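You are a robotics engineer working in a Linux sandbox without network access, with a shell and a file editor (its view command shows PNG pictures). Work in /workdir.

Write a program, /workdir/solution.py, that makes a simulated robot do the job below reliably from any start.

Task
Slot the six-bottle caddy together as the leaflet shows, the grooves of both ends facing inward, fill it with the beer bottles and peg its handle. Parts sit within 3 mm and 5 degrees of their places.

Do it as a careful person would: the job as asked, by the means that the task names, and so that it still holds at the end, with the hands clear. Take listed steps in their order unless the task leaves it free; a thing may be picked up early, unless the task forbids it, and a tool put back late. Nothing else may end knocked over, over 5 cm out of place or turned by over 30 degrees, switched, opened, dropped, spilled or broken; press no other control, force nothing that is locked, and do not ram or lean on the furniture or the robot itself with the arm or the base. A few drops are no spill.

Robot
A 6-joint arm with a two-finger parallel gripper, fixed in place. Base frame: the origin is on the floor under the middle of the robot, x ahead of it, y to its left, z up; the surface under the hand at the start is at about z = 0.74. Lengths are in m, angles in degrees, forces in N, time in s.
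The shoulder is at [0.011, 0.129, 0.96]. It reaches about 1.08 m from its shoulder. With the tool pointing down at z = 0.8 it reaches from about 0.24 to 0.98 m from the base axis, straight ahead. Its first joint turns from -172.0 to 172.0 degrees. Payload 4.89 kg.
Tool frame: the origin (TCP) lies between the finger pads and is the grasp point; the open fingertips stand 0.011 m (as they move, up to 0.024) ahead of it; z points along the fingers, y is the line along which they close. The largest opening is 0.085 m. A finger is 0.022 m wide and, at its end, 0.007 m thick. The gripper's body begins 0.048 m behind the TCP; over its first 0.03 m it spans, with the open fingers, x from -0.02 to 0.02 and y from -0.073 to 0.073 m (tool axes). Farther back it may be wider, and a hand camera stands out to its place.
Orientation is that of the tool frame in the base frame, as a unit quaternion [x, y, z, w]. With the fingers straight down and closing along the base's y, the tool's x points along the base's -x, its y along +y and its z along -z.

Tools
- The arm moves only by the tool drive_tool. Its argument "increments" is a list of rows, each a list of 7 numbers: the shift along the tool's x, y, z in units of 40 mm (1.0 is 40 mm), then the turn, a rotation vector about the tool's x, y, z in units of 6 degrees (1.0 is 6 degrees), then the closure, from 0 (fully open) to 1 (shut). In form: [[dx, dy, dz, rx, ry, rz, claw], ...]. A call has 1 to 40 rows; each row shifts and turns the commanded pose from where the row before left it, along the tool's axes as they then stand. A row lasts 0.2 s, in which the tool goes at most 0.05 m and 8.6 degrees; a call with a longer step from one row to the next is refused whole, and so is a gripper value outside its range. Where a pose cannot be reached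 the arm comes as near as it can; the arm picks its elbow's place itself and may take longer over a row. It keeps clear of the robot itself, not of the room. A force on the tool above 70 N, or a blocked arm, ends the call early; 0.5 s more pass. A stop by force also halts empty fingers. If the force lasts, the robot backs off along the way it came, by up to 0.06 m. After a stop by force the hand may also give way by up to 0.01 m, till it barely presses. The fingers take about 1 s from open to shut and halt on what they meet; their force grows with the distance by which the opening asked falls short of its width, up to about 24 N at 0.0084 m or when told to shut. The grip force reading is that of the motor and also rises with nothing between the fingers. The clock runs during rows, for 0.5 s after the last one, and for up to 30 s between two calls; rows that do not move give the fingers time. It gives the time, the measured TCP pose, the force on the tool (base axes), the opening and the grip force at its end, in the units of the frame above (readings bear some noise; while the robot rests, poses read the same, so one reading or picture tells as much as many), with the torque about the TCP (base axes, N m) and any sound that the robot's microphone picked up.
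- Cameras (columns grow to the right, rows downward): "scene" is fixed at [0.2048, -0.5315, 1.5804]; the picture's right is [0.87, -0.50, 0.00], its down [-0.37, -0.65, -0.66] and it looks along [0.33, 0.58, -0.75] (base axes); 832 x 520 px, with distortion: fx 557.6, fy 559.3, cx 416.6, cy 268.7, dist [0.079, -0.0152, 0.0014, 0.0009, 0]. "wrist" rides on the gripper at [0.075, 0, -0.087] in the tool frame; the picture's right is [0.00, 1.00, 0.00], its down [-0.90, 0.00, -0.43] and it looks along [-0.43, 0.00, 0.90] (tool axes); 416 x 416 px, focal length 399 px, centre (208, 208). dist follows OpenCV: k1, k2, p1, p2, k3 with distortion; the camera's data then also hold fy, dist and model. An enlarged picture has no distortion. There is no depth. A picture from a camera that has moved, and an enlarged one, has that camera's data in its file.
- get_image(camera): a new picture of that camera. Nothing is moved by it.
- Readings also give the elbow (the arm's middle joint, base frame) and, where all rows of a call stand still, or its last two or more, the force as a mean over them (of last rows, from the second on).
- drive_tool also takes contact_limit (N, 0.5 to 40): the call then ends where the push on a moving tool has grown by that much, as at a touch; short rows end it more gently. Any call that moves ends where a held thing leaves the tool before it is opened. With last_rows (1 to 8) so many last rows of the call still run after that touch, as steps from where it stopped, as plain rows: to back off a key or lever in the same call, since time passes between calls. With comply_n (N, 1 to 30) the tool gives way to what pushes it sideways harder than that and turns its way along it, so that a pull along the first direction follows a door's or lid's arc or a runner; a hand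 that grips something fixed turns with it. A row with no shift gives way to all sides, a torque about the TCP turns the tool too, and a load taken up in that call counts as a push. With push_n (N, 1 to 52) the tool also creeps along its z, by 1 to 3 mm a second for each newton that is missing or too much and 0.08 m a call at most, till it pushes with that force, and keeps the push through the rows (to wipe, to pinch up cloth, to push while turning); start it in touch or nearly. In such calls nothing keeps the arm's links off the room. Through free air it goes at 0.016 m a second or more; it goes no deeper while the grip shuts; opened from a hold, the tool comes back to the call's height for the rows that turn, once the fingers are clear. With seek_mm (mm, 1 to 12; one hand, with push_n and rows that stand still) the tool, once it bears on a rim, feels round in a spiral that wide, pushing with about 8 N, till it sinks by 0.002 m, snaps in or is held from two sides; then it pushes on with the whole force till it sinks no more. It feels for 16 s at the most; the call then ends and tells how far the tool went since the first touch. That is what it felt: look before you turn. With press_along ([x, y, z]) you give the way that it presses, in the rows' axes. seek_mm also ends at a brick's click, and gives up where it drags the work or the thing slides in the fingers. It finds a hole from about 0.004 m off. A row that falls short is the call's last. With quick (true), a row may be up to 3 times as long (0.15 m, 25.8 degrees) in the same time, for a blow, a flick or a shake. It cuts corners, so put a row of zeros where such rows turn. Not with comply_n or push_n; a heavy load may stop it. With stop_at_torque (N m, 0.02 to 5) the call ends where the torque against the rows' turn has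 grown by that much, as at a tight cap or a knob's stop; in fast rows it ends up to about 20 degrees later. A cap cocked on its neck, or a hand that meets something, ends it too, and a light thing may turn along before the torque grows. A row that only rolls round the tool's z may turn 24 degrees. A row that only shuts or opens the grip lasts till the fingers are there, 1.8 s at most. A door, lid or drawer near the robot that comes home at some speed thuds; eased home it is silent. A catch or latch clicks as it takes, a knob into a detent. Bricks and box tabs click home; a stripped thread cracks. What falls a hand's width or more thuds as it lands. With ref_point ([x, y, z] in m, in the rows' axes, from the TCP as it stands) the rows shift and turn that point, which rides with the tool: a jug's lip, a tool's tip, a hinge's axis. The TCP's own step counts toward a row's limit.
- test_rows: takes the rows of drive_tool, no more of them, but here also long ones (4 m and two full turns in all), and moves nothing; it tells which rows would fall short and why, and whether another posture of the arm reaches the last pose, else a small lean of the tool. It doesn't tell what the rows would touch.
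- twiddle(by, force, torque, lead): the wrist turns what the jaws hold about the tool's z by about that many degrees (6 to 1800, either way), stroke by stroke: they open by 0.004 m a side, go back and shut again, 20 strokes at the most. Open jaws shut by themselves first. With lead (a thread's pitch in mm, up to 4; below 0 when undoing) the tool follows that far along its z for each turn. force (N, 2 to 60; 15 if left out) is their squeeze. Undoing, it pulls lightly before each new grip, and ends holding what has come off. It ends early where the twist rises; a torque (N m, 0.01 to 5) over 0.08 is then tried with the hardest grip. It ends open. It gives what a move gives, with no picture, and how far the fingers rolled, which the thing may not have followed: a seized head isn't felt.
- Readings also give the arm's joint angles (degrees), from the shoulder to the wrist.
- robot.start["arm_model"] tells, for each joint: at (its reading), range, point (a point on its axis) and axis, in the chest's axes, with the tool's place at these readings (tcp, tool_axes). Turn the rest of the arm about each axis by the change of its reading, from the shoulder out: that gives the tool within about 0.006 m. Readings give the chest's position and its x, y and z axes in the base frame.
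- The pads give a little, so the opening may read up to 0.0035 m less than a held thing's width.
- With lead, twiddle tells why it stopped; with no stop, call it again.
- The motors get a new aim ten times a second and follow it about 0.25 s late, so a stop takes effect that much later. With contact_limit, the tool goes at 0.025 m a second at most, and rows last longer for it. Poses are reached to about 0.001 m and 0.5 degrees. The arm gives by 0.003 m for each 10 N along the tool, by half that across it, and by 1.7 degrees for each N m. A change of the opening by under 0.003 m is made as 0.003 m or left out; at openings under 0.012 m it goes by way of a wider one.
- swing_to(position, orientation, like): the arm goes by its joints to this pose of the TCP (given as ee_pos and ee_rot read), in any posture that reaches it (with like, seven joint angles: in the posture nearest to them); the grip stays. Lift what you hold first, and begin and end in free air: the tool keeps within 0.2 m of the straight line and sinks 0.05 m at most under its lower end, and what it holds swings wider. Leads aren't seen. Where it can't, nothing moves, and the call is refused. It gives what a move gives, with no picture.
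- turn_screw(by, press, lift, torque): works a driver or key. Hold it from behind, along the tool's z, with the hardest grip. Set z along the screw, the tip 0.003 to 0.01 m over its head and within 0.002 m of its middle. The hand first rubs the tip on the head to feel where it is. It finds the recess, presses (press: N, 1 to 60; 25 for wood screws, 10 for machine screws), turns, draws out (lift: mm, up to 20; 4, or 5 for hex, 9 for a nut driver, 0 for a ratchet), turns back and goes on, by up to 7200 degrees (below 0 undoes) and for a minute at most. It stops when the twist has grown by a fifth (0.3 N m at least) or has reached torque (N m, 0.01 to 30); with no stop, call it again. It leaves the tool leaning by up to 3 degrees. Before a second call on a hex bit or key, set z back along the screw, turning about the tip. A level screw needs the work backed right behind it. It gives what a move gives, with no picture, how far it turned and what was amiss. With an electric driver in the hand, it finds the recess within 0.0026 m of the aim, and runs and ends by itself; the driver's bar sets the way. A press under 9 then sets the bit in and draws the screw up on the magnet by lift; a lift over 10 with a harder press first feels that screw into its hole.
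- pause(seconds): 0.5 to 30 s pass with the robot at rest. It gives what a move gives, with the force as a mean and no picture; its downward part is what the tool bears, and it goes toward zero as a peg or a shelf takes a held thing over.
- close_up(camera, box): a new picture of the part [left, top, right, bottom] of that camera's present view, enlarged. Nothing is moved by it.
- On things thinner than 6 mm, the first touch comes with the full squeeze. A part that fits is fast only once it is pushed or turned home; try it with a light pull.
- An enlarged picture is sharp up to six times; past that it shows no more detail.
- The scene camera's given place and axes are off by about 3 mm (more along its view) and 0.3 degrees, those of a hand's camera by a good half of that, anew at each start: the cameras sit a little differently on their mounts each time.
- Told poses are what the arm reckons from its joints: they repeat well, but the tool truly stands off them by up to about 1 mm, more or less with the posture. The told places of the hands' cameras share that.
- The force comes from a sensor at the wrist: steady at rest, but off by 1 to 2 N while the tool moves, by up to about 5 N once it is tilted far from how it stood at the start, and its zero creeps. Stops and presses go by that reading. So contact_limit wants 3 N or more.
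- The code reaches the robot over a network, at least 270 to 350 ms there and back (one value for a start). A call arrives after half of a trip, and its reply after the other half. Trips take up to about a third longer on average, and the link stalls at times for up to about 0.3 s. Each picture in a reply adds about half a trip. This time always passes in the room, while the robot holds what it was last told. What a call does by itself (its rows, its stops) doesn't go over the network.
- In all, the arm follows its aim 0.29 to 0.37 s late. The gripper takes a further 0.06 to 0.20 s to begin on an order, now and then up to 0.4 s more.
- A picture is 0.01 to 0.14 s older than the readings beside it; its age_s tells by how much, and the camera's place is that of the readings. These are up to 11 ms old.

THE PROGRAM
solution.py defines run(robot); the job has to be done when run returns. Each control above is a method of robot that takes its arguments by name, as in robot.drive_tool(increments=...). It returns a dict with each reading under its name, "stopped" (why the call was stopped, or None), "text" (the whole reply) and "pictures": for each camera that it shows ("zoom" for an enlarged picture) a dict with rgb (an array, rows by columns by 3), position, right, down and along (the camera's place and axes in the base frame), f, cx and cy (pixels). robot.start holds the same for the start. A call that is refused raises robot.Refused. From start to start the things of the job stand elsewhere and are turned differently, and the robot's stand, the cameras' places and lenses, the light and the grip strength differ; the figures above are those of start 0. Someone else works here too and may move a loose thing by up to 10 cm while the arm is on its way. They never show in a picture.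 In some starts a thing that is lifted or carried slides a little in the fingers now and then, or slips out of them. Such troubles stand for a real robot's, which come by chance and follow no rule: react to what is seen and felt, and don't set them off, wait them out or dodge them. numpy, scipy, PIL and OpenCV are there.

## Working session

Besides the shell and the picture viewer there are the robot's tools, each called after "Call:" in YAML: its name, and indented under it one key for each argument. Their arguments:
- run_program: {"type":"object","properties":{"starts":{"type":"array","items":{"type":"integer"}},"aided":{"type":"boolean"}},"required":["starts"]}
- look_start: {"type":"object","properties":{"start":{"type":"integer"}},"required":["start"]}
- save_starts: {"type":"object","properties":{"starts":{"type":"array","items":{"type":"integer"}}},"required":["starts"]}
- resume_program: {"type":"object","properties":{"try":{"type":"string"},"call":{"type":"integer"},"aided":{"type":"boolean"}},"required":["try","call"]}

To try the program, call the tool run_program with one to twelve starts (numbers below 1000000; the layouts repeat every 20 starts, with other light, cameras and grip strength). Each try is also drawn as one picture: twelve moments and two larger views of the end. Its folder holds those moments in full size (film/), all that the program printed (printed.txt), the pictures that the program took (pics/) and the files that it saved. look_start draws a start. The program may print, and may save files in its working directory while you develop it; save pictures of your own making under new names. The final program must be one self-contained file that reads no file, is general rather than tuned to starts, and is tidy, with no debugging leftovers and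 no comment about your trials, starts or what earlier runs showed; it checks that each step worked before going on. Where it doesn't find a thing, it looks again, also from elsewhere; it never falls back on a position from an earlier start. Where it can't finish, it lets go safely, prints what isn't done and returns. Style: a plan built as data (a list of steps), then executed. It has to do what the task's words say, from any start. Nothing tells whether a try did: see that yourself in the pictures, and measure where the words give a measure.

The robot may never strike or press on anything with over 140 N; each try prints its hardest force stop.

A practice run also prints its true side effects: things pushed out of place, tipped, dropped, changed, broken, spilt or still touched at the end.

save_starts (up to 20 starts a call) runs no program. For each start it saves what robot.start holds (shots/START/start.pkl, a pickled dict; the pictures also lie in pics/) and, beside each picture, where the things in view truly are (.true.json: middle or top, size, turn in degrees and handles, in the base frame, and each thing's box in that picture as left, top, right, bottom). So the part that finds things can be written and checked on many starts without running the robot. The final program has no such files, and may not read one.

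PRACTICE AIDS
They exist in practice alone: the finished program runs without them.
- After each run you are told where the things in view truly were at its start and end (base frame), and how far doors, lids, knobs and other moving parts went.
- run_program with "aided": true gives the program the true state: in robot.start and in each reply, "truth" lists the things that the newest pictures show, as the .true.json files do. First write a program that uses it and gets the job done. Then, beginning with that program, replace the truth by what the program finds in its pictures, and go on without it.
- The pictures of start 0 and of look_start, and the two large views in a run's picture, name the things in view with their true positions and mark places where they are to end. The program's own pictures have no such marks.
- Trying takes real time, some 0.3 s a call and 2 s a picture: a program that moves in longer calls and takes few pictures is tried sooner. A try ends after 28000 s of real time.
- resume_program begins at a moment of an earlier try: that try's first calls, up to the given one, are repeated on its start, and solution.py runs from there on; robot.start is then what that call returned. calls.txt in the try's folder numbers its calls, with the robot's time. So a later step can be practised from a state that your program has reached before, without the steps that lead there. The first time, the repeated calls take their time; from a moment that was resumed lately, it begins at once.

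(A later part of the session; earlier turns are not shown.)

```bash
cd /workdir; cat src/d_arm.py src/e_room.py src/f_parts.py src/h_plan.py
```

```text
# ---------------------------------------------------------------- the arm

DOWN = np.diag([-1.0, 1.0, -1.0, 1.0])
MOUNT = np.array([[0, -0.9027, -0.4303, 75.0], [1, 0, 0, 0], [0, -0.4303, 0.9027, -87.4], [0, 0, 0, 1]])
BASE = np.array([60.0, 0.0, 960.0])
UPPER_ARM, FOREARM, WRIST_SIDE, WRIST_STEP, HAND_LENGTH = 425.0, 392.0, 134.0, 99.8, 242.0
LINK_RADIUS, FULL_OPENING, SENSOR_BACK = 55.0, 85.0, 142.0


def tool_pose(position, yaw=0.0, lean=0.0):
    """Fingers down, closing along the yawed y, the camera at -x; a lean above zero points them away from it."""
    return pose(*position, yaw) @ DOWN @ motion([0, 0, 0, 0, -lean, 0])


def wrist_axes(position, pointing):
    """The wrist's place from the base, the axis of the shoulder and that of the middle wrist joint."""
    wrist = position - HAND_LENGTH * pointing - BASE
    swing = np.arctan2(wrist[1], wrist[0]) - np.arcsin(min(1.0, WRIST_SIDE / np.hypot(*wrist[:2])))
    across = np.array([-np.sin(swing), np.cos(swing), 0])
    return wrist, across, unit(np.cross(pointing, across))


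def roll(T):
    """The last joint's angle."""
    middle = wrist_axes(T[:3, 3], T[:3, 2])[2]
    return np.degrees(np.arctan2(middle @ T[:3, 1], -middle @ T[:3, 0]))


def rolled(position, pointing, angle):
    """The tool pose with the last joint at that angle."""
    T, x = pose(*position), -wrist_axes(position, pointing)[2]
    T[:3, :3] = np.column_stack([x, np.cross(pointing, x), pointing])
    return T @ pose(yaw=angle)


def skeleton(T, spare=0):
    """The corners of the arm from the shoulder to the hand; None where the pose is out of reach, less a spare margin."""
    wrist, across, middle = wrist_axes(T[:3, 3], T[:3, 2])
    tip, ahead = wrist - WRIST_STEP * middle, np.cross(across, UP)
    span = np.hypot(tip @ ahead, tip[2])
    if not 218 + 2 * spare < span < 812 - spare or tip @ ahead < 78 + 2 * spare or abs(roll(T)) > 171 - spare / 2 \
            or abs(across @ T[:3, 2]) > 0.92 - spare / 300:
        return None
    rise = np.arctan2(tip[2], tip @ ahead) + np.arccos((UPPER_ARM ** 2 + span ** 2 - FOREARM ** 2) / (2 * UPPER_ARM * span))
    elbow, side = UPPER_ARM * (np.cos(rise) * ahead + np.sin(rise) * UP), WRIST_SIDE * across
    return BASE + np.array([side, elbow + side, elbow, tip - side, tip, wrist, wrist + 60 * T[:3, 2]])


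def handy(T):
    """Whether a pose stays within reach when it is corrected a little."""
    return skeleton(T, 6) is not None


def robot_bodies(T, opening):
    """The whole robot as it hides things from a camera that stands apart."""
    links, corners = Shape(), skeleton(T)
    if corners is not None:
        ball = unit(np.array([way for way in product((-1, 0, 1), repeat=3) if any(way)]))
        for a, b, radius, cap in zip(corners, corners[1:], (60, 60, 48, 48, 46, 44), (0, 25, 0, 30, 25, 25)):
            hull = ConvexHull(np.concatenate([a + cap * unit(a - b) + radius * ball, b + radius * ball]))
            links.solids.append(np.unique(hull.equations.round(6), axis=0))
    return [(fingers(round(opening), 2.0), T), (PALM, T), (links, np.eye(4))]


def between(A, B, step=40.0, turn=7.0):
    """Evenly spaced poses after A up to B."""
    change = vector(inverse(A) @ B)
    count = max(1, int(np.ceil(max(np.linalg.norm(change[:3]) / step, np.linalg.norm(change[3:]) / turn))))
    return [A @ motion(change * k / count) for k in range(1, count + 1)]


def arc(A, B):
    """Poses after A up to B that swing round the base and keep the last joint within its range."""
    def state(T):
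        out = T[:3, 3] - BASE
        return np.r_[np.hypot(*out[:2]), np.arctan2(out[1], out[0]), out[2], roll(T), T[:3, 2]]

    a, b = state(A), state(B)
    count = int(np.linalg.norm((b - a) / [30, 30 / a[0], 30, 6, 0.1, 0.1, 0.1])) + 1
    states = (a + (b - a) * k / count for k in range(1, count))
    return [rolled(BASE + [s[0] * np.cos(s[1]), s[0] * np.sin(s[1]), s[2]], unit(s[4:]), s[3]) for s in states] + [B]


class Arm:
    """Moves the tool and takes pictures; poses are in the frame in which the hand camera is placed."""

    def __init__(self, robot):
        self.robot, self.reply = robot, {}
        self.pose, self.offset = np.eye(4), np.zeros(3)
        self.hand_fix, self.scene_fix = np.eye(4), np.eye(4)
        self.asked = FULL_OPENING
        self.scene = robot.start["pictures"]["scene"]
        self.note(robot.start)
        self.hand_view(robot.start["pictures"]["wrist"], 1.0)

    def note(self, reply):
        self.pose = self.pose.copy()
        if list(reply["ee_rot"]) != list(self.reply.get("ee_rot", ())):
            self.pose[:3, :3] = Rotation.from_quat(reply["ee_rot"]).as_matrix()
        self.pose[:3, 3] = np.array(reply["ee_pos"]) * 1000 + self.offset
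        self.force = np.array(reply["contact_force"])
        self.torque = reply["wrist_torque"] + np.cross(self.pose[:3, 2] * SENSOR_BACK / 1000, self.force)
        self.width, self.reply = reply["width"] * 1000, reply

    def drive(self, path, **options):
        """Runs the tool through the poses of path, one row each; tells why it stopped early, if it did."""
        claw = float(np.clip(1 - self.asked / FULL_OPENING, 0, 1))
        for k in range(0, len(path), 38):
            poses = [self.pose, *between(self.pose, path[k], 45, 8.2), *path[k + 1:k + 38]]
            rows = [[*map(float, vector(inverse(a) @ b) / [40, 40, 40, 6, 6, 6]), claw] for a, b in zip(poses, poses[1:])]
            self.note(self.robot.drive_tool(increments=rows, **options))
            if self.reply["stopped"]:
                break
        return self.reply["stopped"]

    def move(self, target, step=10.0, **options):
        return self.drive(between(self.pose, target, step, step / 4), **options)

    def shift(self, offset, step=10.0, **options):
        return self.move(shifted(self.pose, offset), step, **options)

    def pads(self):
        """The level frame between the pads, about whose y a held part can turn."""
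        return levelled(along(self.pose, z=14))

    def grip(self, opening):
        self.asked = opening
        self.drive([self.pose])

    def hand_view(self, picture, gain=0.2):
        view = View(picture)
        view.camera, view.tool = view.told @ self.hand_fix, view.told @ inverse(MOUNT)
        view.blockers = [(fingers(round(self.width), 2.0), view.tool)]
        self.offset += gain * (view.tool[:3, 3] - np.array(self.reply["ee_pos"]) * 1000 - self.offset)
        self.pose = view.tool
        return view

    def zoom(self, camera, pixels, size, least):
        """An enlarged picture of the box round the pixels, in a picture of that size."""
        low, high = pixels.min(0), pixels.max(0)
        sides = np.clip((high - low) * 1.1, least, size).astype(int)
        corner = np.clip((low + high - sides) / 2, 0, size - sides).astype(int)
        return self.robot.close_up(camera=camera, box=[*map(int, corner), *map(int, corner + sides)])["pictures"]["zoom"]

    def look(self, points=None, least=110):
        """A picture from the hand camera, enlarged round the points if there are any."""
        if points is None:
            return self.hand_view(self.robot.get_image(camera="wrist")["pictures"]["wrist"])
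        local = apply(inverse(self.pose @ MOUNT @ self.hand_fix), points)
        pixels = np.clip(208 + 399.2 * local[:, :2] / np.maximum(local[:, 2:], 1), 0, 416)
        return self.hand_view(self.zoom("wrist", pixels, np.array([416, 416]), least))

    def look_from_afar(self, points):
        """An enlarged picture of the points from the scene camera."""
        whole = View(self.scene)
        whole.camera = self.scene_fix @ whole.told
        view = View(self.zoom("scene", whole.project(points), whole.size, 80))
        view.camera, view.blockers = self.scene_fix @ view.told, robot_bodies(self.pose, self.width)
        view.subject = points
        return view


# ---------------------------------------------------------------- routes

CRUISE_Z = 1010.0


@dataclass(eq=False)
class Thing:
    shape: Shape
    pose: np.ndarray
    kind: object = None
    home: tuple = None       # its tray and its place there
    base: object = None      # the tray or the caddy's floor that it now sits on
    seat: np.ndarray = None  # its place on the floor, once it is built in
    misses: tuple = ()       # poses at which it seemed to be but could not be taken


class Room:
    """What stands where, and ways for the hand through it; a load is a thing with its pose in the tool frame."""

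    def __init__(self):
        self.things = [Thing(TABLE, pose(z=TABLE_Z))]

    def add(self, *fields):
        self.things.append(Thing(*fields))
        return self.things[-1]

    def bodies(self, *but):
        return [(thing.shape, thing.pose) for thing in self.things if thing not in but]

    def gap(self, points, *but):
        """How far the points stay from everything; below zero within something."""
        return min((apply(inverse(T), points) @ planes[:, :3].T + planes[:, 3]).max(1).min()
                   for shape, T in self.bodies(*but) for planes in shape.solids)

    def gaps(self, poses, opening, load=None, but=(), most=40.0):
        """For each tool pose, how far robot and load stay from everything; below zero in touch or out of reach."""
        skin = np.concatenate([PALM.skin, fingers(round(opening)).skin]
                              + ([apply(load[1], load[0].shape.skin)] if load else []))
        bodies = [(shape, inverse(T), apply(T, shape.skin))
                  for shape, T in self.bodies(*but, *(load or ())[:1])]
        lows, highs = (np.array([pick(points, axis=0) for _, _, points in bodies]) for pick in (np.min, np.max))
        result = np.full(len(poses), most)
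        for k, T in enumerate(poses):
            corners = skeleton(T)
            if corners is None:
                result[k] = -1000
                continue
            links = spaced(np.stack([corners[2:-1], corners[3:]], 1), 30.0)[0]
            for points, radius in ((apply(T, skin), 0), (links, LINK_RADIUS)):
                reach = most + radius
                for b in np.flatnonzero(np.all((lows < points.max(0) + reach) & (highs > points.min(0) - reach), 1)):
                    near = points[np.all((points > lows[b] - reach) & (points < highs[b] + reach), 1)]
                    local = apply(bodies[b][1], near).T
                    for planes in bodies[b][0].solids if len(near) else ():
                        result[k] = min(result[k], (planes[:, :3] @ local + planes[:, 3:]).max(0).min() - radius)
        return result

    def route(self, start, goal, opening, load=None):
        """Rows from start to goal, high above the table where the reach allows, and slower close to things."""
        ends = self.gaps([start, goal], opening, load)
        if ends[1] < 0:
            return None
        for stops in self.detours(start, goal, load):
            path = [start]
            for stop in stops + [goal]:
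                path += arc(path[-1], stop) if travel(PALM, path[-1], stop) > 0.01 else []
            if any(skeleton(T) is None for T in path[1:]):
                continue
            gaps = self.gaps(path, opening, load)
            aside = np.array([[np.hypot(*(T - end)[:2, 3]) + abs(roll(T) - roll(end)) for end in (start, goal)]
                              for T in path])
            if np.all(gaps >= np.minimum(15, (np.minimum(ends - 1, 1.5) + 0.3 * aside).min(1))):
                steps = np.clip(np.minimum(gaps[:-1], gaps[1:]), 8, 40)
                return [T for a, b, step in zip(path, path[1:], steps) for T in between(a, b, step, step / 5)] + [goal]
        return None

    def detours(self, start, goal, load):
        """Lists of stops between start and goal, the plainest first."""
        if travel(PALM, start, goal) < 100:
            yield []
        skin = np.concatenate([fingers(0).skin] + ([apply(load[1], load[0].shape.skin)] if load else []))
        hang = max(T[2, 3] - apply(T, skin)[:, 2].min() for T in (start, goal))
        lowest = max(start[2, 3], goal[2, 3])
        heights = [*np.arange(CRUISE_Z + hang, lowest, -30), lowest]
        for height, inward in product(heights, (0, 100, 200)):
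            up, down = (raised(T, height) for T in (start, goal))
            yield [up, drawn_in(up, height, inward), drawn_in(down, height, inward), down]


def raised(T, height):
    """T lifted toward that height as far as the arm reaches."""
    for z in np.arange(height, T[2, 3], -10):
        if handy(lifted := shifted(T, UP * (z - T[2, 3]))):
            return lifted
    return T


def drawn_in(T, height, least):
    """T at that height, drawn toward the base by least or as much more as the arm needs."""
    inward = unit((BASE - T[:3, 3]) * [1, 1, 0])
    for way in range(least, 400, 10):
        moved = rolled(T[:3, 3] + inward * way + UP * (height - T[2, 3]), T[:3, 2], roll(T))
        if handy(moved):
            return moved
    return T


# ---------------------------------------------------------------- the parts

UPRIGHT, LYING, ON_FACE = np.eye(4), motion([0, 0, 0, 0, 90, 0]), motion([0, 0, 0, 90, 0, 0])
OVER_EDGE = motion([0, 0, 0, 65, 0, 0]), motion([0, 0, 0, 115, 0, 0])  # a board between a tray's rim and the table
ROUND, LEANS = tuple(range(0, 360, 30)), (0, -15, 15, -28, 28)


@dataclass(eq=False)
class Kind:
    """How one kind of part is handled."""
    name: str
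    shape: Shape
    widths: tuple            # between pads that close along its x, y or z
    margin: float            # by which the fingers are wider as they come and go
    grips: list              # tool poses in the part's frame, the best first
    tips: np.ndarray         # its leading corners
    turns: tuple = (0, 180)  # turns about z that leave the part the same
    lift: float = 16         # takes it clear of its tray
    push: float = 5          # seats it, in N
    slack: float = 10        # by which it may seem short of its seat and yet be past every edge
    fallen: tuple = (UPRIGHT,)
    heavy: bool = False      # it would swing in the fingers if it were lifted lying
    side_holds: list = ()    # grips for shifting it where it lies awkwardly

    def width(self, grip):
        return self.widths[np.abs(grip[:3, 1]).argmax()]

    def opening(self, grip):
        return self.width(grip) + (self.margin if abs(grip[2, 1]) < 0.7 else 8)

    def turned(self, T):
        return [T @ pose(yaw=turn) for turn in self.turns]

    def is_round(self):
        return self.turns is ROUND

    def rests(self):
        """The poses, with its middle over the origin, in which a stray part can rest and still be taken."""
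        step = 15 if self.shape is PEG else 3
        poses = [pose(yaw=a) @ T for T in self.fallen for a in range(0, 360 // len(self.turns) if T is UPRIGHT else 360, step)]
        skins = (apply(T, self.shape.skin) for T in poses)
        return [shifted(T, -np.r_[skin.mean(0)[:2], skin[:, 2].min()]) for T, skin in zip(poses, skins)]

    def way_out(self, T):
        """The poses that take the part clear from T; a heavy one that lies is first stood on its foot."""
        poses, lying = [T], T[2, 2] < 0.9
        if lying and self.heavy:
            foot = pose(*apply(T, self.tips).mean(0)[:2], apply(T, self.shape.skin)[:, 2].min())
            turn = unit(np.cross(T[:3, 2], UP)) * np.degrees(np.arccos(T[2, 2]))
            poses = [about_frame(foot, [0, 0, 0, *turn * share]) @ T for share in np.linspace(0, 1, 24)]
        return poses[1:] + between(poses[-1], shifted(poses[-1], (UP if lying else T[:3, 2]) * self.lift), 4)


def grips(x, depth, leans, yaws=(0,), beyond=0):
    """Tool poses with the fingertips that deep below the part's origin, or so far beyond."""
    return [along(tool_pose([x, 0, -depth], yaw, lean), z=beyond - fingertip(10)) for lean in leans for yaw in yaws]


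def corner_grips(x, z, width, yaws=(0,)):
    """Tool poses that take a lying part there with the pads' lowest corners; they lean the other way once it is upright."""
    return [pose(yaw=yaw) @ along(tool_pose([x, 0, z], 0, lean), x=11, z=-fingertip(width))
            for lean in (45, 55, 35, 65) for yaw in yaws]


def corners(xs, ys, z):
    return np.array(list(product(xs, ys, [z])), float)


def board(name, shape, thickness, height, margin, grips, half, tilts=(), **handling):
    """A kind of board; where it lies on a face it can be held by its long edges."""
    holds = [inverse(ON_FACE) @ tool_pose([x, height / 2, thickness / 2 - depth + fingertip(height)], yaw)
             for depth in (thickness - 1.5, 4.5) for x in (0, -20, 20) for yaw in (0, 180)]
    return Kind(name, shape, (0, thickness, height), margin, grips, corners(about(half), [0], -height),
                fallen=(ON_FACE, UPRIGHT, *tilts), side_holds=holds, **handling)


ENDS = Kind("end", END, (12, 50, 0), 22,
            grips(0, 42 - END_TOP, (*LEANS, -40, 40), (90, -90)) + corner_grips(4.5, HOLE_Z, 50, (0, 180)),
            corners([0], about(45), -TENON), (0,), 26, 10, 7.5, (LYING, inverse(LYING)), heavy=True)
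MAPLE, RED = (board(name, SLAT, 6, 28, 16, grips(-28, 15, LEANS[:4]) + grips(-28, 10, (0,)), 100)
              for name in ("maple slat", "red slat"))
LONG = board("long divider", LONG_DIVIDER, 9, 66, 12, grips(15, 24, (0,)) + grips(15, 11, (0,)), 93, OVER_EDGE,
             push=8, slack=4)
SHORT = board("short divider", SHORT_DIVIDER, 9, 60, 9, grips(20, 12, (-25,)) + grips(-20, 12, (25,)), 40, OVER_EDGE)
BOTTLES = Kind("bottle", BOTTLE, (26.5, 26.5, 0), 21.5, grips(0, 22, LEANS) + grips(0, 5, (45, -45, 60, -60), beyond=12),
               corners([0], [0], -166), ROUND, 14, 8, fallen=(UPRIGHT, LYING), heavy=True)
HANDLES = Kind("handle", HANDLE, (0, 14.6, 0), 11.4, grips(-22, 15, (25, 12, 0)) + grips(-22, 15, (0, -15), (180,)),
               corners([HANDLE_HALF], [0], -HANDLE_HEIGHT / 2), lift=20)
PEGS = Kind("peg", PEG, (13, 13, 0), 15, grips(0, 10, (0,)) + corner_grips(5, -7, 10),
            corners([0], [0], -43.5), ROUND, 26, 12, 7.5, (UPRIGHT, LYING),
            side_holds=[along(tool_pose([5, 0, -22], 0, lean), x=-11, z=-fingertip(10)) @ pose(yaw=turn)
                        for lean in (92, 105, 120) for turn in (0, 180)])
SECOND_HOLDS = grips(HANDLE_HALF - 65, 15, (0, -15, 15), (180,)) + grips(HANDLE_HALF - 65, 15, (15, 0))

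# What each tray holds, in the frame of the middle of its top.
BOARD_TRAY = ([(MAPLE, pose(41, y, SLAT_RISE)) for y in range(-102, 69, 34)]
              + [(LONG, pose(-138, 0, 57, 90)), (SHORT, pose(-94, -73, 51, 90)), (SHORT, pose(-94, 73, 51, 90)),
                 (ENDS, pose(59, 118, 0, -90))])
BOTTLE_TRAY = ([(BOTTLES, pose(x, y, 160)) for y in (18, -58) for x in (-101, -1, 99)]
               + [(PEGS, pose(x, 78, 28)) for x in (-51, 49)]
               + [(HANDLES, pose(-1, 121, 29)), (ENDS, pose(59, -126, 0, 90))])


def slots(contents):
    """The rims of the slots in which those parts stand."""
    shape = Shape()
    for skin in (apply(seat, kind.shape.skin) for kind, seat in contents):
        foot = skin[skin[:, 2] < 0, :2]
        shape.rim(*zip(foot.min(0) - 1.5, foot.max(0) + 1.5), 0)
    return shape


def assembly(members):
    """One shape out of (shape, pose) pairs."""
    whole = Shape()
    for shape, T in members:
        whole.add(shape, T)
    return whole


# ---------------------------------------------------------------- the plan

# The leaflet stands behind the caddy and leans back; this wedge, placed by the caddy's floor, holds it.
LEAFLET = Shape().solid([(x, y, z) for y in about(230) for x, z in ((145, 0), (400, 0), (210, 250), (400, 250))])


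def slats(kind, layer):
    return [(kind.name, Job.place, kind, pose(0, y, 28 * layer), [(SHOULDER - 28 * (layer - 1), (0.9, 0.55, FREE))])
            for y in about(GROOVE_Y)]


PLAN = [
    ("find the parts", Job.survey),
    *[("end", Job.place, ENDS, pose(x, 0, 0, yaw), [(TENON, (0.55, 0.9, FREE))]) for x, yaw in ((END_X, 180), (-END_X, 0))],
    *slats(MAPLE, 1), *slats(RED, 2), *slats(MAPLE, 3),
    ("long divider", Job.place, LONG, pose(0, 0, 60), [(END_TOP + 6, (3, FREE, FREE)), (6, (0.7, 0.5, FREE), 1, True)]),
    *[("short divider", Job.place, SHORT, pose(x, 0, 60, 90), [(84, (1.1, FREE, FREE)), (30, (0.75, 0.75, FREE))])
      for x in about(NOTCH_X)],
    *[("bottle", Job.place, BOTTLES, pose(x, y, 166), [(165, (3, 3, FREE)), (84, (2.5, 2.5, FREE)), (3, (1, 1, FREE))])
      for x in (2 * NOTCH_X, 0, -2 * NOTCH_X) for y in about(NOTCH_X)],
    ("handle, first end", Job.start_handle, (END_X + 6 + HANDLE_HALF, (FREE, 0.7, 0.8), 9)),
    ("handle, second end", Job.finish_handle, (HANDLE_HALF - END_X + 6, (FREE, 0.7, 0.8), 9)),
    *[("peg", Job.peg, outward, (15.5, (0.55, 0.55, FREE))) for outward in (1, -1)],
]


def carry_out(job, action, arguments):
    """Tries a step a few times; gives what stood in its way, if it can't be done."""
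    trouble = None
    for _ in range(14):
        try:
            if trouble:
                job.recover(trouble)
            return action(job, *arguments)
        except (Trouble, job.arm.robot.Refused) as new:
            trouble = new
            if isinstance(trouble, Lost):
                break
    return trouble


def run(robot):
    job = Job(robot)
    for done, (_, action, *arguments) in enumerate(PLAN):
        trouble = carry_out(job, action, arguments)
        if trouble:
            print(f"Stopped: {trouble}. Not done: {', '.join(name for name, *_ in PLAN[done:])}.")
            break
    else:
        print("The caddy is built, filled and pegged.")
    try:
        job.recover(None)
        job.withdraw()
    except (Trouble, robot.Refused) as trouble:
        print(f"The hand could not withdraw: {trouble}.")
```

```bash
cd /workdir; cat src/g1_site.py
```

```text
# ---------------------------------------------------------------- moving and seeing

class Trouble(Exception):
    """A step did not work out."""

    def __init__(self, text, thing=None):
        super().__init__(text)
        self.thing = thing


class Missing(Trouble):
    """A thing is not where it was last known to be."""


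class Lost(Trouble):
    """A part can't be found or taken, whatever is tried."""


class Awkward(Trouble):
    """No grip on a part, as it lies, takes it to its place."""


# How far a fit may move a thing: three shifts and three turns.
AT_REST, ASKEW = (1.5, 1.5, 0.3, 0.1, 0.1, 0.5), (3, 3, 2, 3, 3, 3)
IN_HAND, SLID = (0.7, 0.8, 0.4, 0.2, 0.6, 0.2), (1.5, 0.8, 3, 0.2, 2, 0.2)
LEANING = (0.3, 0.3, 0.1, 0.1, 0.7, 0.2)
GROUP, SCENE = (1.5, 1.5, 0.7, 0.08, 0.08, 1), (1.5, 1.5, 1.5, 0.12, 0.12, 0.12)
SIDES = ((0, 0), (60, 0), (-60, 0), (0, -25), (120, 0), (-120, 0), (45, 20), (-45, 20), (0, 25))
NOTHING = 0.0, None


def vantage(target, distance, yaw, lean=0.0):
    """The tool pose that has the target a little above the middle of the hand camera's picture."""
    T = tool_pose([0, 0, 0], yaw, lean)
    camera = T @ MOUNT
    return shifted(T, target - unit(camera[:3, 2] - 0.15 * camera[:3, 1]) * distance - camera[:3, 3])


def core(points):
    return (points + points.mean(0)) / 2


class Site:
    """The arm, what it holds and what it knows of the table."""

    def __init__(self, robot):
        self.arm, self.room = Arm(robot), Room()
        self.floor, self.trays, self.rise = None, [], 0.0
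        self.load, self.gripped, self.backdrop = None, None, None
        self.surveys, self.ends_lean, self.least_support = 0, False, 0.6

    def members(self, base):
        return [thing for thing in self.room.things if thing.base is base]

    def built(self, *kinds):
        return [thing for thing in self.members(self.floor) if thing.kind in kinds or not kinds]

    def spare(self, kind):
        return [thing for thing in self.room.things if thing.kind is kind and thing.base is not self.floor]

    def group(self, base, *but):
        """The floor or a tray with the parts that are firm on it, as one shape, and everything else."""
        wobbly = (BOTTLES,) if base is self.floor else (ENDS, PEGS)
        firm = [base] + [thing for thing in self.members(base) if thing not in but and thing.kind not in wobbly]
        shape = assembly((thing.shape, inverse(base.pose) @ thing.pose) for thing in firm)
        return shape, self.room.bodies(*but, *firm)

    def move_group(self, base, T):
        change = T @ inverse(base.pose)
        for thing in (base, *self.members(base)):
            thing.pose = change @ thing.pose

    def level(self, base):
        return (FLOOR_Z if base is self.floor else TRAY_Z) + self.rise

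    def check(self, stopped):
        """Passes on why a move stopped, unless the part has gone from the fingers."""
        if self.load:
            part, hold = self.load
            part.pose = self.arm.pose @ hold
            if self.arm.width < part.kind.width(inverse(hold)) / 2:
                self.load, self.backdrop = None, None
                raise Missing(f"the {part.kind.name} slipped out of the fingers", part)
        return stopped

    def go(self, goal):
        path = self.room.route(self.arm.pose, goal, self.arm.width, self.load)
        if path is None:
            raise Trouble("no clear way for the hand")
        if self.check(self.arm.drive(path)):
            raise Trouble("the hand met something on its way")

    def shift(self, offset, step=10.0, **options):
        return self.check(self.arm.shift(offset, step, **options))

    def tour(self, goals, clearance=20):
        """Takes the hand to each of those poses that it can get to."""
        for T in goals:
            if handy(T) and self.room.gaps([T], self.arm.width, self.load)[0] > clearance and \
                    self.room.route(self.arm.pose, T, self.arm.width, self.load):
                self.go(T)
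                yield T

    def visit(self, target, distance, sides):
        return self.tour(vantage(target, distance, *side) for side in sides)

    def all_round(self, points, distance, count):
        """Enlarged pictures of the points from that many sides."""
        middle = points.mean(0)
        stops = islice(self.visit(middle, distance, SIDES[1:]), count)
        return [self.arm.look(middle + 1.1 * (points - middle), 160) for _ in stops]

    def park(self):
        """Takes the hand up and out of the scene camera's way."""
        self.go(tool_pose([380, -np.sign(self.arm.scene["position"][1]) * 250, 1150]))

    def survey(self):
        """Finds the floor and both trays with what they hold; each new survey looks from elsewhere."""
        arm, self.room, self.trays = self.arm, Room(), []
        x, aside = 430 + 45 * (self.surveys % 4), 70 * (-1) ** self.surveys * (self.surveys > 0)
        self.surveys += 1
        stops = sorted((-280, 90, 460), reverse=bool(arm.pose[1, 3] > 90))
        views = [arm.look() for _ in self.tour(tool_pose([x, y + aside, 1190]) for y in stops)]

        def find(shape, z, turn, what):
            fit = spot(views, shape, [pose(z=z, yaw=a) for a in range(0, turn, 4)], (400, 950), (-550, 700), 5)[0]
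            if fit.support() < 0.3:
                raise Trouble(f"{what} was not found")
            return fit.pose

        floor = find(FLOOR, FLOOR_Z, 180, "the caddy's floor")
        self.floor = self.room.add(FLOOR, floor @ pose(yaw=0 if floor[:3, 0] @ (floor[:3, 3] - BASE) > 0 else 180))
        self.room.add(LEAFLET, pose(*floor[:2, 3], TABLE_Z))
        for contents in (BOARD_TRAY, BOTTLE_TRAY):
            whole = assembly([(TRAY, np.eye(4)), *((kind.shape, seat) for kind, seat in contents)])
            tray = self.room.add(TRAY, find(whole, TRAY_Z, 360, "a tray"))
            for kind, seat in contents:
                self.room.add(kind.shape, tray.pose @ seat, kind, (tray, seat), tray)
            self.trays.append(tray)
        self.calibrate()
        views = [self.find_group(tray) for tray in self.trays]
        if None in views:
            raise Trouble("a tray has moved")
        self.tell_slats(views[0])

    def tell_slats(self, view):
        """Two slats are clearly redder than the others."""
        def redness(slat):
            points = apply(slat.pose, corners(np.linspace(-80, 80, 9), [0], 0))
            red, green, blue = np.median(view.sample(view.project(points)[None])[0], axis=0)
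            return red / (green + blue)

        slats = sorted(self.spare(MAPLE), key=redness)
        if redness(slats[-2]) < redness(slats[-3]) + 0.08:
            raise Trouble("the red slats were not found")
        slats[-1].kind = slats[-2].kind = RED

    def calibrate(self):
        """Finds how both cameras truly sit, from the floor seen from several sides."""
        arm, floor = self.arm, self.floor.pose
        others = self.room.bodies(self.floor)
        sides = ((340, 0, -25), (430, 60, 18), (450, 100, 0), (220, 100, 0), (220, 0, 0), (220, -100, 0),
                 (450, -100, 0), (430, -60, 18))
        views = [arm.look(apply(floor, FLOOR.skin)) for _ in self.tour(vantage(floor[:3, 3], *side) for side in sides)]

        def seen_by(view):
            return lambda v: view.camera @ inverse(view.told @ motion(v[6:])) @ floor @ motion(v[:6])

        fit = adjust([(view, FLOOR, seen_by(view)) for view in views], others,
                     (5, 5, 0.3, 0.05, 0.05, 3, 2, 2, 2, 0.25, 0.25, 0.25), (11, *WIDE))
        if len(views) < 3 or min(map(fit.support, range(len(views)))) < 0.2:
            raise Trouble("the caddy's floor has moved")
        arm.hand_fix, floor = motion(fit.values[6:]), floor @ motion(fit.values[:6])
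        self.floor.pose, self.rise = floor, floor[2, 3] - FLOOR_Z
        self.park()
        arm.scene_fix = np.eye(4)
        view = arm.look_from_afar(apply(floor, FLOOR.skin * 1.2))
        guess, = search([view], FLOOR, [shifted(floor, -floor[:3, 3] * [1, 1, 0])], about(25, floor[0, 3]),
                        about(25, floor[1, 3]), 2, 1)
        fit = fit_pose([view], FLOOR, guess, (3, 3, 3, 0.2, 0.2, 0.3), others)
        if fit.support() < 0.3:
            raise Trouble("the caddy's floor has moved")
        arm.scene_fix = floor @ inverse(fit.pose)

    def views(self, *things):
        """A picture from the hand and one from afar that shows those things, framed like the backdrop if there is one."""
        near = self.arm.look()
        self.check(None)
        points = np.concatenate([apply(thing.pose, thing.shape.skin) for thing in things])
        return near, self.arm.look_from_afar(self.backdrop.subject if self.backdrop else points)

    def sight(self, base, *loose, broadside=False):
        """Measures a group, the loose (thing, sigmas) and the held part against each other with both cameras.

        Tells for each loose thing how well it was seen.
        """
        loose = list(loose) + ([(self.load[0], IN_HAND)] if self.load else [])
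        ends = [thing for thing in self.members(base) if thing.kind is ENDS]
        views = self.views(base, *ends, *(thing for thing, _ in loose))
        ends = ends if base is self.floor and self.ends_lean else []
        self.lean(ends, views)
        loose = [(end, LEANING) for end in ends] + loose
        supports = self.match(base, loose, *views)
        if self.backdrop and self.new_hold(*views, broadside):
            supports = self.match(base, loose, *views)
        return supports[len(ends):]

    def lean(self, ends, views):
        """Measures how far each of those ends leans in its mortise, if the views show it well."""
        for end in ends:
            upright = self.floor.pose @ end.seat
            fit = likeliest(views, END, upright, (1, 1, 1, 0, 3, 0), (1, 1, 1, 0, 1, 0), self.room.bodies(end))
            if fit.support() > 0.6 and fit.shown.sum() > 40:
                end.pose = upright @ motion(vector(inverse(upright) @ fit.pose) * [0, 0, 0, 0, 1, 0])

    def match(self, base, loose, near, far):
        """The fit behind sight; it also sets the far view's camera right."""
        things = [thing for thing, _ in loose]
        shape, others = self.group(base, *things)
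        origin = pose(*base.pose[:2, 3], self.level(base), heading(base.pose))

        def group(v):
            return origin @ motion(v[6:12])

        def placer(k, thing):
            if self.load and thing is self.load[0]:
                pads, held = self.arm.pads(), self.arm.pose @ self.gripped
                return lambda v: about_frame(pads, v[k:k + 6]) @ held
            rest = inverse(base.pose) @ thing.pose
            return lambda v: group(v) @ about_frame(levelled(rest), v[k:k + 6]) @ rest

        def from_afar(place):
            return lambda v: about_frame(origin, v[:6]) @ place(v)

        shapes = [shape] + [thing.shape for thing in things]
        places = [group] + [placer(12 + 6 * k, thing) for k, thing in enumerate(things)]
        fars = [far] * len(things) + [far.since(self.backdrop)]
        sightings = [sighting for shape, place, view in zip(shapes, places, fars)
                     for sighting in ((near, shape, place), (view, shape, from_afar(place)))]
        sigmas = np.concatenate([SCENE, GROUP, *(s for _, s in loose)])
        fit = adjust(sightings, others, sigmas, NEAR)
        if min(fit.support(0), fit.support(1)) < 0.75:
            wider = adjust(sightings, others, sigmas, (12, *WIDE))
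            if (wider.agreed - fit.agreed)[:2].sum() > 0.15 * fit.shown[:2].sum() + 8:
                fit = wider
        caddy = slice(2 + 2 * sum(sigmas is LEANING for _, sigmas in loose))
        if base is self.floor and fit.support(caddy) < self.least_support:
            raise Missing("the caddy is not where it was", base)
        poses = [place(fit.values) for place in places]
        if fit.support(slice(2)) > 0.4:
            self.move_group(base, poses[0])
        for thing, T in zip(things, poses[1:]):
            thing.pose = T
        if self.load:
            self.load = things[-1], inverse(self.arm.pose) @ poses[-1]
        far.camera = inverse(about_frame(origin, fit.values[:6])) @ far.camera
        return [fit.support(slice(2 * k, 2 * k + 2)) for k in range(1, len(shapes))]

    def new_hold(self, near, far, broadside):
        """Looks for a hold that fits the views better, as after a slide in the fingers; tells whether it took one."""
        part, pads = self.load[0], self.arm.pads()
        views, others = (near, far.since(self.backdrop)), self.room.bodies(part)
        now = fit_pose(views, part.shape, part.pose, IN_HAND, others, NEAR[-1:], pads)

        def gain(fit):
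            """How many more edge points agree than it takes to be sure; the far view tells most."""
            needed = min(8 + 0.08 * now.shown[1], 3 * travel(part.shape, fit.pose, now.pose) - 7 if broadside else np.inf)
            near_gain, far_gain = (fit.agreed - fit.shown - now.agreed + now.shown)[0], fit.agreed[1] - now.agreed[1]
            return far_gain + near_gain - max(needed, 0) if fit.support(1) > 0.5 and (broadside or far_gain > 10) else -1

        spans = (60 if broadside and not part.kind.is_round() else 4, 0, 20, 0, 20, 0)
        best = max(scour(views, part.shape, part.pose, spans, SLID, others, pads), key=gain)
        if gain(best) > 0 or broadside:
            self.gripped = inverse(self.arm.pose) @ (best if gain(best) > 0 else now).pose
        return gain(best) > 0

    def find_group(self, base):
        """Looks for the caddy or a tray round its last place, from one side after another; gives the view that shows it."""
        shape, others = self.group(base)
        stances = [pose(z=self.level(base), yaw=heading(base.pose) + turn) for turn in range(-44, 45, 4)]
        for _ in self.visit(base.pose[:3, 3], 520, SIDES):
            views = [self.arm.look(), self.arm.look_from_afar(apply(base.pose, circle(300, 50, 8)))]
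            fit = spot(views, shape, stances, *(about(140, v) for v in base.pose[:2, 3]), 4, others)[0]
            if fit.support() > 0.5:
                self.move_group(base, fit.pose)
                return views[0]
        return None

    def find_part(self, part):
        """Whether a part is found again; the more places show nothing better, the less it takes to be sure."""
        best = NOTHING
        for count, (share, T) in enumerate(self.findings(part)):
            doubt = 0.14 * sum(travel(part.shape, T, missed) < 30 for missed in part.misses) if share else 0
            best = max(best, (share - doubt, T), key=first)
            if best[0] > max(0.75 - 0.07 * count, 0.55):
                part.pose, part.base = best[1], None
                return True
        return False

    def findings(self, part):
        """What is seen of a part where it was last and in its tray, then round these places, and then farther off."""
        (tray, seat), last, kind = part.home, part.pose, part.kind
        part.pose = tray.pose @ seat
        self.find_group(tray)
        places = [last] * (part.base is not tray) + [tray.pose @ seat]
        level, askew = ((4, 4, 0, 0, 0, 8), FLAT), ((4, 4, 8, 8, 8, 4), ASKEW)
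        for T in (T for T in places if self.room.gap(apply(T, part.shape.skin), part) < 20):
            if kind.is_round() or T[2, 2] < 0.9:
                yield self.examine(part, [T], *[level] * (not kind.is_round()), askew)
                continue
            foot = along(T, z=kind.tips[0, 2])
            leaning = [about_frame(foot, [0, 0, 6, lean, 0, 0]) @ T for lean in (-48, -32, -16, 16, 32, 48)]
            guesses = [along(T, x, 0, 8) for x in (0, -25, 25, -50, 50)] + leaning * (kind is LONG)
            yield self.examine(part, guesses, ((14, 5, 10, 8, 10, 2), ASKEW))
        if kind.shape is SLAT:
            yield self.examine(part, places[-1:], ((2, 1, 0, 4, 0, 0), (1.5, 1, 0.5, 3, 0.3, 0.5)), sunk=True)
        ring = circle(200, 0, 8) + (tray.pose if part.base is tray else last)[:3, 3]
        spots = [T[:3, 3] for T in places] + sorted(ring, key=lambda place: np.linalg.norm(place - last[:3, 3]))
        ranges = [level] if kind is PEGS else [level, askew]
        for sides, (x, y, _) in product((SIDES, SIDES[5::-1]), spots):
            stops = islice(self.visit(np.array([x, y, TABLE_Z]), 420, sides), 1 if kind is PEGS else 3)
            views = [self.arm.look() for _ in stops]
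            for T in self.strays(part, views, x, y) if views else ():
                reversed_ = about_frame(pose(*apply(T, part.shape.skin).mean(0)), [0, 0, 0, 0, 0, 180]) @ T
                yield self.examine(part, [T, reversed_][:1 + (T[2, 2] < 0.5)], *ranges, stray=kind is not PEGS)
            yield NOTHING

    def novel(self, views, part):
        """The views without the edges of the other things and of the slots, between which a slat would seem to lie."""
        return [view.less([*self.room.bodies(part), (slots(BOARD_TRAY), self.trays[0].pose)]) for view in views]

    def strays(self, part, views, x, y):
        """The likeliest poses of a part that may lie round that place; pegs are told by their colour."""
        near, others = views[0], self.room.bodies(part, *self.trays)
        levels = [TABLE_Z, TRAY_Z] + [TRAY_Z + SLAT_RISE] * (part.kind is ENDS)
        stances = [shifted(T, UP * (z + self.rise)) for T in part.kind.rests() for z in levels]

        def possible(T):
            points = apply(T, part.shape.skin)
            middle = points.mean(0, keepdims=True)
            in_caddy = np.all(np.abs(apply(inverse(self.floor.pose), middle)[0, :2]) < (123, 85))
            unseen = part.kind is PEGS and hidden(middle, near.camera[:3, 3], [*others, *near.blockers], 0)[0]
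            rests = self.room.gap(points, part) < 4.5 and self.room.gap(core(points), part) > 0
            return rests and not in_caddy and not unseen

        if part.kind is PEGS:
            return spot_reddish(near, PEG, stances, possible)
        views = self.novel(views, part)
        fits = spot(views, part.shape, stances, about(150, x), about(150, y), 3, others, 14, possible)
        found = sorted(((evidence(views, part.shape, fit.pose, others), fit.pose) for fit in fits), key=first, reverse=True)
        log('  strays', [v.n for v in views], *[(vector(T)[:3].round(), float(round(e, 2))) for e, T in found[:4]])
        return apart(part.shape, [T for share, T in found if share > 0.5], 10, 2)

    def examine(self, part, guesses, *ranges, sunk=False, stray=False):
        """How plainly the part shows from close by, from several sides, at the best pose round the guesses; and that pose.

        A range holds spans and sigmas; a later one counts only if the earlier ones show too little.
        Trays hide only a part that is taken to be sunk in one.
        """
        points, best = np.concatenate([apply(T, part.shape.skin) for T in guesses]), NOTHING
        away = 240 + np.ptp(part.shape.skin, axis=0).max() * 0.6
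        views = self.all_round(points, away, 2 if part.kind is PEGS else 3)
        views = self.novel(views, part) if stray else views
        others = self.room.bodies(part, *(() if sunk else self.trays))
        for spans, sigmas in ranges:
            if len(views) > 1 and best[0] < 0.75:
                fit = max((likeliest(views, part.shape, T, spans, sigmas, others) for T in guesses), key=Fit.merit)
                share = evidence(views, part.shape, fit.pose, others)
                if part.kind is PEGS and part.base is not self.floor:
                    share = fit.support() > 0.55 and all(overlap(v, reddish(v, away), PEG, fit.pose) > 0.45 for v in views)
                log('  confirm', [v.n for v in views], vector(fit.pose), fit.agreed / (fit.shown + 3), '%.2f' % evidence(views, part.shape, fit.pose, others))
                skin, belied = apply(fit.pose, part.shape.skin), np.any(fit.agreed < 0.5 * fit.shown - 3)
                clear = self.room.gap(core(skin), part, *self.trays) > -1 and skin[:, 2].min() > TABLE_Z + self.rise - 4
                if clear and (sunk or not belied):
                    best = max(best, (share, fit.pose), key=first)
        return best
```

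```bash
cd /workdir; sed -n 1,270p src/g2_job.py
```

```text
# ---------------------------------------------------------------- fitting a part

DOWNWARD, FORWARD = np.array([0.0, 0.0, -1.0]), np.array([1.0, 0.0, 0.0])
STANDOFF, LEAD_IN, HOVER, FREE = 45.0, 17.0, 5.0, np.inf
AFLOAT = pose(z=1.1)  # lifts the handle from the bottom of the holes to their middle


class Guesses:
    """Where an opening may truly be, as shifts and turns of the seat, narrowed down by tries that missed."""

    def __init__(self, tips, way, play):
        rng = np.random.default_rng(0)
        scatter = rng.normal(size=(600, 4)) * rng.choice([0.45, 0.9], size=(600, 1))
        scatter[0] = 0
        scale = np.where(np.isfinite(play), np.clip(np.array(play) / 0.55, 1, 3), 0)
        self.tips, self.play = tips, play
        self.offsets = np.column_stack([scatter[:, :3] * scale, scatter[:, 3:] * 0.2 * way])
        self.places = np.array([apply(motion(v), tips) for v in self.offsets])
        self.weights = np.ones(len(scatter))

    def fits(self, place, tips=slice(None)):
        return np.all(np.abs(self.places - place)[:, tips] < self.play, axis=(1, 2))

    def best(self):
        if np.all(self.weights == 1):
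            return np.eye(4)
        return motion(self.offsets[np.argmax([self.weights @ self.fits(place) for place in self.places])])

    def missed(self, T, blamed):
        place = apply(T, self.tips)
        self.weights = self.weights * np.where(self.fits(place), 0.2, np.where(self.fits(place, blamed), 0.4, 0.99))


class Fitting:
    """Brings the held part along a straight way to its seat on a base; left is how far it still has to go."""

    def __init__(self, site, base, seat, way, start=None):
        self.site, self.arm, self.base, self.seat, self.way = site, site.arm, base, seat, way
        self.part, self.felt = site.load[0], np.eye(4)
        self.start = self.left() if start is None else start

    def goal(self, left=0.0):
        return along(self.base.pose @ self.seat @ self.felt, *(-self.way * left))

    def direction(self):
        return self.goal()[:3, :3] @ self.way

    def miss(self, left=0.0):
        """Where each leading corner of the part is from its place, in the seat's axes."""
        tips = self.part.kind.tips
        return apply(inverse(self.goal(left)) @ self.arm.pose @ self.site.load[1], tips) - tips

    def left(self):
        return -self.miss().mean(0) @ self.way

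    def sight(self):
        self.site.sight(self.site.floor, *([] if self.base is self.site.floor else [(self.base, AT_REST)]))

    def back_out(self, left):
        if self.left() < left - 1:
            self.site.shift(self.direction() * (self.left() - left), 3)

    def align(self, left, play):
        """Brings the part in line with its seat, that far short of it.

        The arm leaves out small steps and lands a little off its aim, anew each time. So each
        correction goes by way of a larger step, and later ones only nudge the aim.
        """
        arm, tips, shifts, turns = self.arm, self.part.kind.tips, 0, 0
        for attempt in range(12):
            allowed = np.clip(0.35 * np.array(play), 0.18, 1.0) * (1.3 + 0.1 * attempt)
            miss, place = self.miss(left), arm.pose @ self.site.load[1]
            tilt = vector(inverse(self.goal()) @ place)[3:]
            twisted = np.abs(tilt).max() > 0.45 or np.any(np.abs(miss - miss.mean(0)) > 0.8 * allowed)
            if not twisted and np.all(np.abs(miss) <= allowed):
                return
            turns += twisted
            change = -np.r_[miss.mean(0) / (1 + shifts), tilt * twisted / np.clip(turns, 1, 3)]
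            shifts = min(shifts + 1, 2) if np.linalg.norm(miss.mean(0)) < 2 else 0
            pivot = self.goal()
            pivot[:3, 3] = apply(place, tips).mean(0)
            detour = np.r_[1.3 * (self.way == 0) - 2 * self.way, self.way * twisted]
            tool, aside = (about_frame(pivot, change + extra) @ arm.pose for extra in (0, detour))
            self.site.check(arm.drive(between(arm.pose, aside, 4, 1.5) + [aside, tool, tool]))
            if twisted:
                arm.look(apply(place, tips))

    def feel(self, level, give):
        """Steps past an edge that is met that far from the seat; gives the corners that bear on it, if any."""
        arm, direction = self.arm, self.direction()
        force, torque = arm.force, arm.torque
        marks = np.arange(level - 3, max(level - 10 - give, 0), -1.5 if give else -6)
        for step in -np.diff([self.left(), *marks]):
            self.site.shift(direction * step, 5)
            twist = (arm.torque - torque) @ arm.pose[:3, 1] * (len(self.part.kind.tips) > 1)
            if (force - arm.force) @ direction > 2.5 or abs(twist) > 0.1:
                levers = apply(self.part.pose, self.part.kind.tips) - arm.pose[:3, 3]
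                blamed = np.flatnonzero(np.cross(direction, levers) @ arm.pose[:3, 1] * twist > 0)
                return list(blamed if len(blamed) else range(len(levers)))
        return []

    def slide_in(self, level):
        """Slides the part round on the edge that it bears on; tells whether it sank past it."""
        way = self.direction() @ self.arm.pose[:3, :3]
        self.site.check(self.arm.drive([self.arm.pose] * 2, push_n=8, seek_mm=3, press_along=[*map(float, way)]))
        log('  seek', self.left(), self.miss(), self.arm.reply['text'][:500])
        return self.left() < level / 3

    def thread(self, level, play, give=0, sliding=False):
        """Gets the part past an edge that it meets that far from its seat and that leaves it this play.

        The edge may give way by so much; on a flat one the part can be slid about.
        """
        guesses = Guesses(self.part.kind.tips, self.way, play)
        if self.left() > level + LEAD_IN + 3:
            self.advance(level + HOVER, slack=12)
            if self.left() > level + HOVER + 2.5:
                lower = shifted(self.part.pose, self.direction() * (self.left() - level))
                self.site.gripped = inverse(self.arm.pose) @ lower
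                self.site.shift(self.direction() * -HOVER, 3)
        for _ in range(9):
            self.sight()
            self.felt = guesses.best()
            self.align(level + HOVER, play)
            tried = inverse(self.base.pose @ self.seat) @ self.part.pose
            blamed = self.feel(level, give)
            if not blamed or sliding and self.slide_in(level):
                return
            guesses.missed(tried, blamed)
            self.back_out(level + HOVER)
        raise Trouble(f"the {self.part.kind.name} does not go in")

    def advance(self, left, past=0.0, limit=4.0, slack=3.0):
        """Moves the part straight on till it is that far from its seat, or up to past farther till it meets something.

        After a touch it goes on as long as it gets farther with a light push; it may end short by the slack.
        """
        before, force = np.inf, self.arm.force
        while left + 2.5 < self.left() < before - 1.5 or past and before == np.inf:
            start, before, slow = self.arm.pose, self.left(), max(left, 3)
            marks = np.r_[np.linspace(before, slow, int(max(before - slow, 0) / 4) + 2)[1:],
                          np.arange(slow - 1.5, left - past - 0.1, -1.5)]
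            path = [shifted(start, self.direction() * (before - mark)) for mark in marks if mark < before]
            self.site.check(self.arm.drive(path, contact_limit=limit))
            if (force - self.arm.force) @ self.direction() > limit:
                break
        if self.left() > left + slack:
            raise Trouble(f"the {self.part.kind.name} caught on its way")
        if past and self.left() < left - past + 1.5:
            raise Trouble(f"the {self.part.kind.name} did not meet its seat")


def withdrawn(T, way, left):
    """The pose from which a part still has that far to go to T: straight down, or along its own way."""
    return shifted(T, -left * (way if way is DOWNWARD else T[:3, :3] @ way))


def centred(hold, planned):
    """The hold once the pads have centred the part and turned it parallel to them."""
    change = vector(hold @ inverse(planned))
    return motion(change * [1, 0, 1, 0, 1, 0]) @ planned


class Job(Site):
    """The kinds of step that the plan is made of."""

    fitting, showings = None, 0

    def stances(self, part, poses, grip, way, lefts, clearance=0.8):
        """Those poses of a part at which the hand fits, and along the way that leads to them; the roomiest first."""
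        kind, found = part.kind, []
        for T in poses:
            tools = [withdrawn(T, way, left) @ grip for left in np.linspace(*lefts, 6)]
            coming = [along(tools[0], z=-share * STANDOFF) for share in (0, 0.5, 1)]
            if self.load or all(map(handy, tools + coming)):
                gap = min(self.room.gaps(coming, kind.opening(grip), but=[part], most=8).min(),
                          self.room.gaps(tools, kind.width(grip), but=[part], most=8).min())
                if gap > clearance:
                    found.append((abs(roll(tools[0])) / 60 - gap, T))
        return [T for _, T in sorted(found, key=first)]

    def choose(self, parts, grips, seats, way, lefts):
        """One of the parts, put in the pose to think of it in, and a grip for which every move is possible."""
        kind = parts[0].kind
        for clearance, grip, part in product((0.8, -1), grips, parts):
            starts = self.stances(part, kind.turned(part.pose), grip, DOWNWARD, (0, kind.lift), clearance)[:2]
            ends = self.stances(part, seats, grip, way, lefts, clearance)[:2] if starts else ()
            for start, end in product(starts, ends):
                out = [T @ grip for T in kind.way_out(start)]
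                if self.room.gaps(out, kind.width(grip), but=[part]).min() > clearance and self.room.route(
                        out[-1], withdrawn(end, way, lefts[1]) @ grip, kind.width(grip), (part, inverse(grip))):
                    part.pose = start
                    return part, grip
        raise Awkward(f"no way to bring the {kind.name} to its place", parts[0])

    def take(self, part, grip, sigmas=FLAT):
        """Looks at the part from close by and shuts the fingers on it."""
        arm, kind = self.arm, part.kind

        def look():
            fit = fit_pose([arm.look()], kind.shape, part.pose, sigmas, self.room.bodies(part, *self.trays))
            if fit.support() < 0.5:
                raise Missing(f"the {kind.name} is not where it was", part)
            part.pose = fit.pose

        if abs(arm.width - kind.opening(grip)) > 3:
            arm.grip(kind.opening(grip))
        self.go(along(part.pose @ grip, z=-STANDOFF))
        if part.base in self.trays:
            self.sight(part.base)
        look()
        if arm.move(part.pose @ grip, 5, contact_limit=6) and arm.move(part.pose @ grip, 3, contact_limit=6):
            raise Missing(f"the fingers met something at the {kind.name}", part)
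        look()
        arm.grip(0)
        if abs(arm.width - kind.width(grip)) > 3.5:
            part.misses += (part.pose,)
            raise Missing(f"the fingers missed the {kind.name}", part)
        self.gripped = centred(inverse(arm.pose) @ part.pose, inverse(grip))
        self.load, self.showings = (part, self.gripped), 0

    def pick(self, part, grip):
        """Takes a part and draws it out of its tray."""
        self.take(part, grip)
        part.base = None
        tool = inverse(self.gripped)
        self.check(self.arm.drive([T @ tool for T in part.kind.way_out(self.arm.pose @ self.gripped)]))

    def let_go(self):
        (part, hold), self.load, self.fitting, self.backdrop = self.load, None, None, None
        self.arm.grip(part.kind.opening(inverse(hold)))
        self.arm.move(along(self.arm.pose, z=-STANDOFF), 8)

    def show(self, hover):
        """Holds the part up over that tool pose, turned broadside to the scene camera, and measures the hold.

        A picture of that place without the part, the backdrop, later tells the part's edges from all others.
        Each further showing of one hold is from another side.
        """
        (part, hold), eye = self.load, np.array(self.arm.scene["position"]) * 1000
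        caddy = np.concatenate([apply(thing.pose, thing.shape.skin) for thing in (self.floor, *self.built())])
        rise = max(caddy[:, 2].max() + 20 - apply(hover @ hold, part.shape.skin)[:, 2].min(), 10)
        tool = raised(hover, hover[2, 3] + rise)
        middle = pose(*apply(tool @ hold, part.shape.skin).mean(0))
        poses = {turn: about_frame(middle, [0, 0, 0, 0, 0, turn]) @ tool for turn in range(-80, 81, 20)}
        if not self.backdrop:
            sweep = [apply(T @ hold, part.shape.skin) for T in (hover, *poses.values())]
            self.backdrop = self.arm.look_from_afar(np.concatenate([caddy, *sweep]))

        def worth(turn):
            T = poses[turn]
            seen = 1 - hidden(apply(T @ hold, part.shape.skin), eye, robot_bodies(T, self.arm.width), 0).mean()
            facing = abs(T[:3, 1] @ unit((eye - middle[:3, 3]) * [1, 1, 0]))
            return seen * min(facing, 0.75) - abs(turn) / 600

        turns = sorted(poses, key=worth, reverse=True)[self.showings % 3:]
        self.showings += 1
        if next(self.tour((poses[turn] for turn in turns), 5), None) is not None:
            self.sight(self.floor, broadside=True)

    def bring(self, kind, base, seats, way, lefts):
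        """Takes a part, unless one is held, and brings it to where its way into one of the seats begins."""
        if not self.load:
            parts = sorted(self.spare(kind), key=lambda part: (part.base is not None, -np.linalg.norm(part.pose[:2, 3])))
            self.pick(*self.choose(parts, kind.grips, [base.pose @ seat for seat in seats], way, lefts))
        part, hold = self.load
        ends = self.stances(part, [base.pose @ seat for seat in seats], inverse(hold), way, lefts, -6)
        if not ends:
            raise Trouble(f"no room for the hand at the place of the {kind.name}")
        fitting = Fitting(self, base, inverse(base.pose) @ ends[0], way, lefts[1])
```

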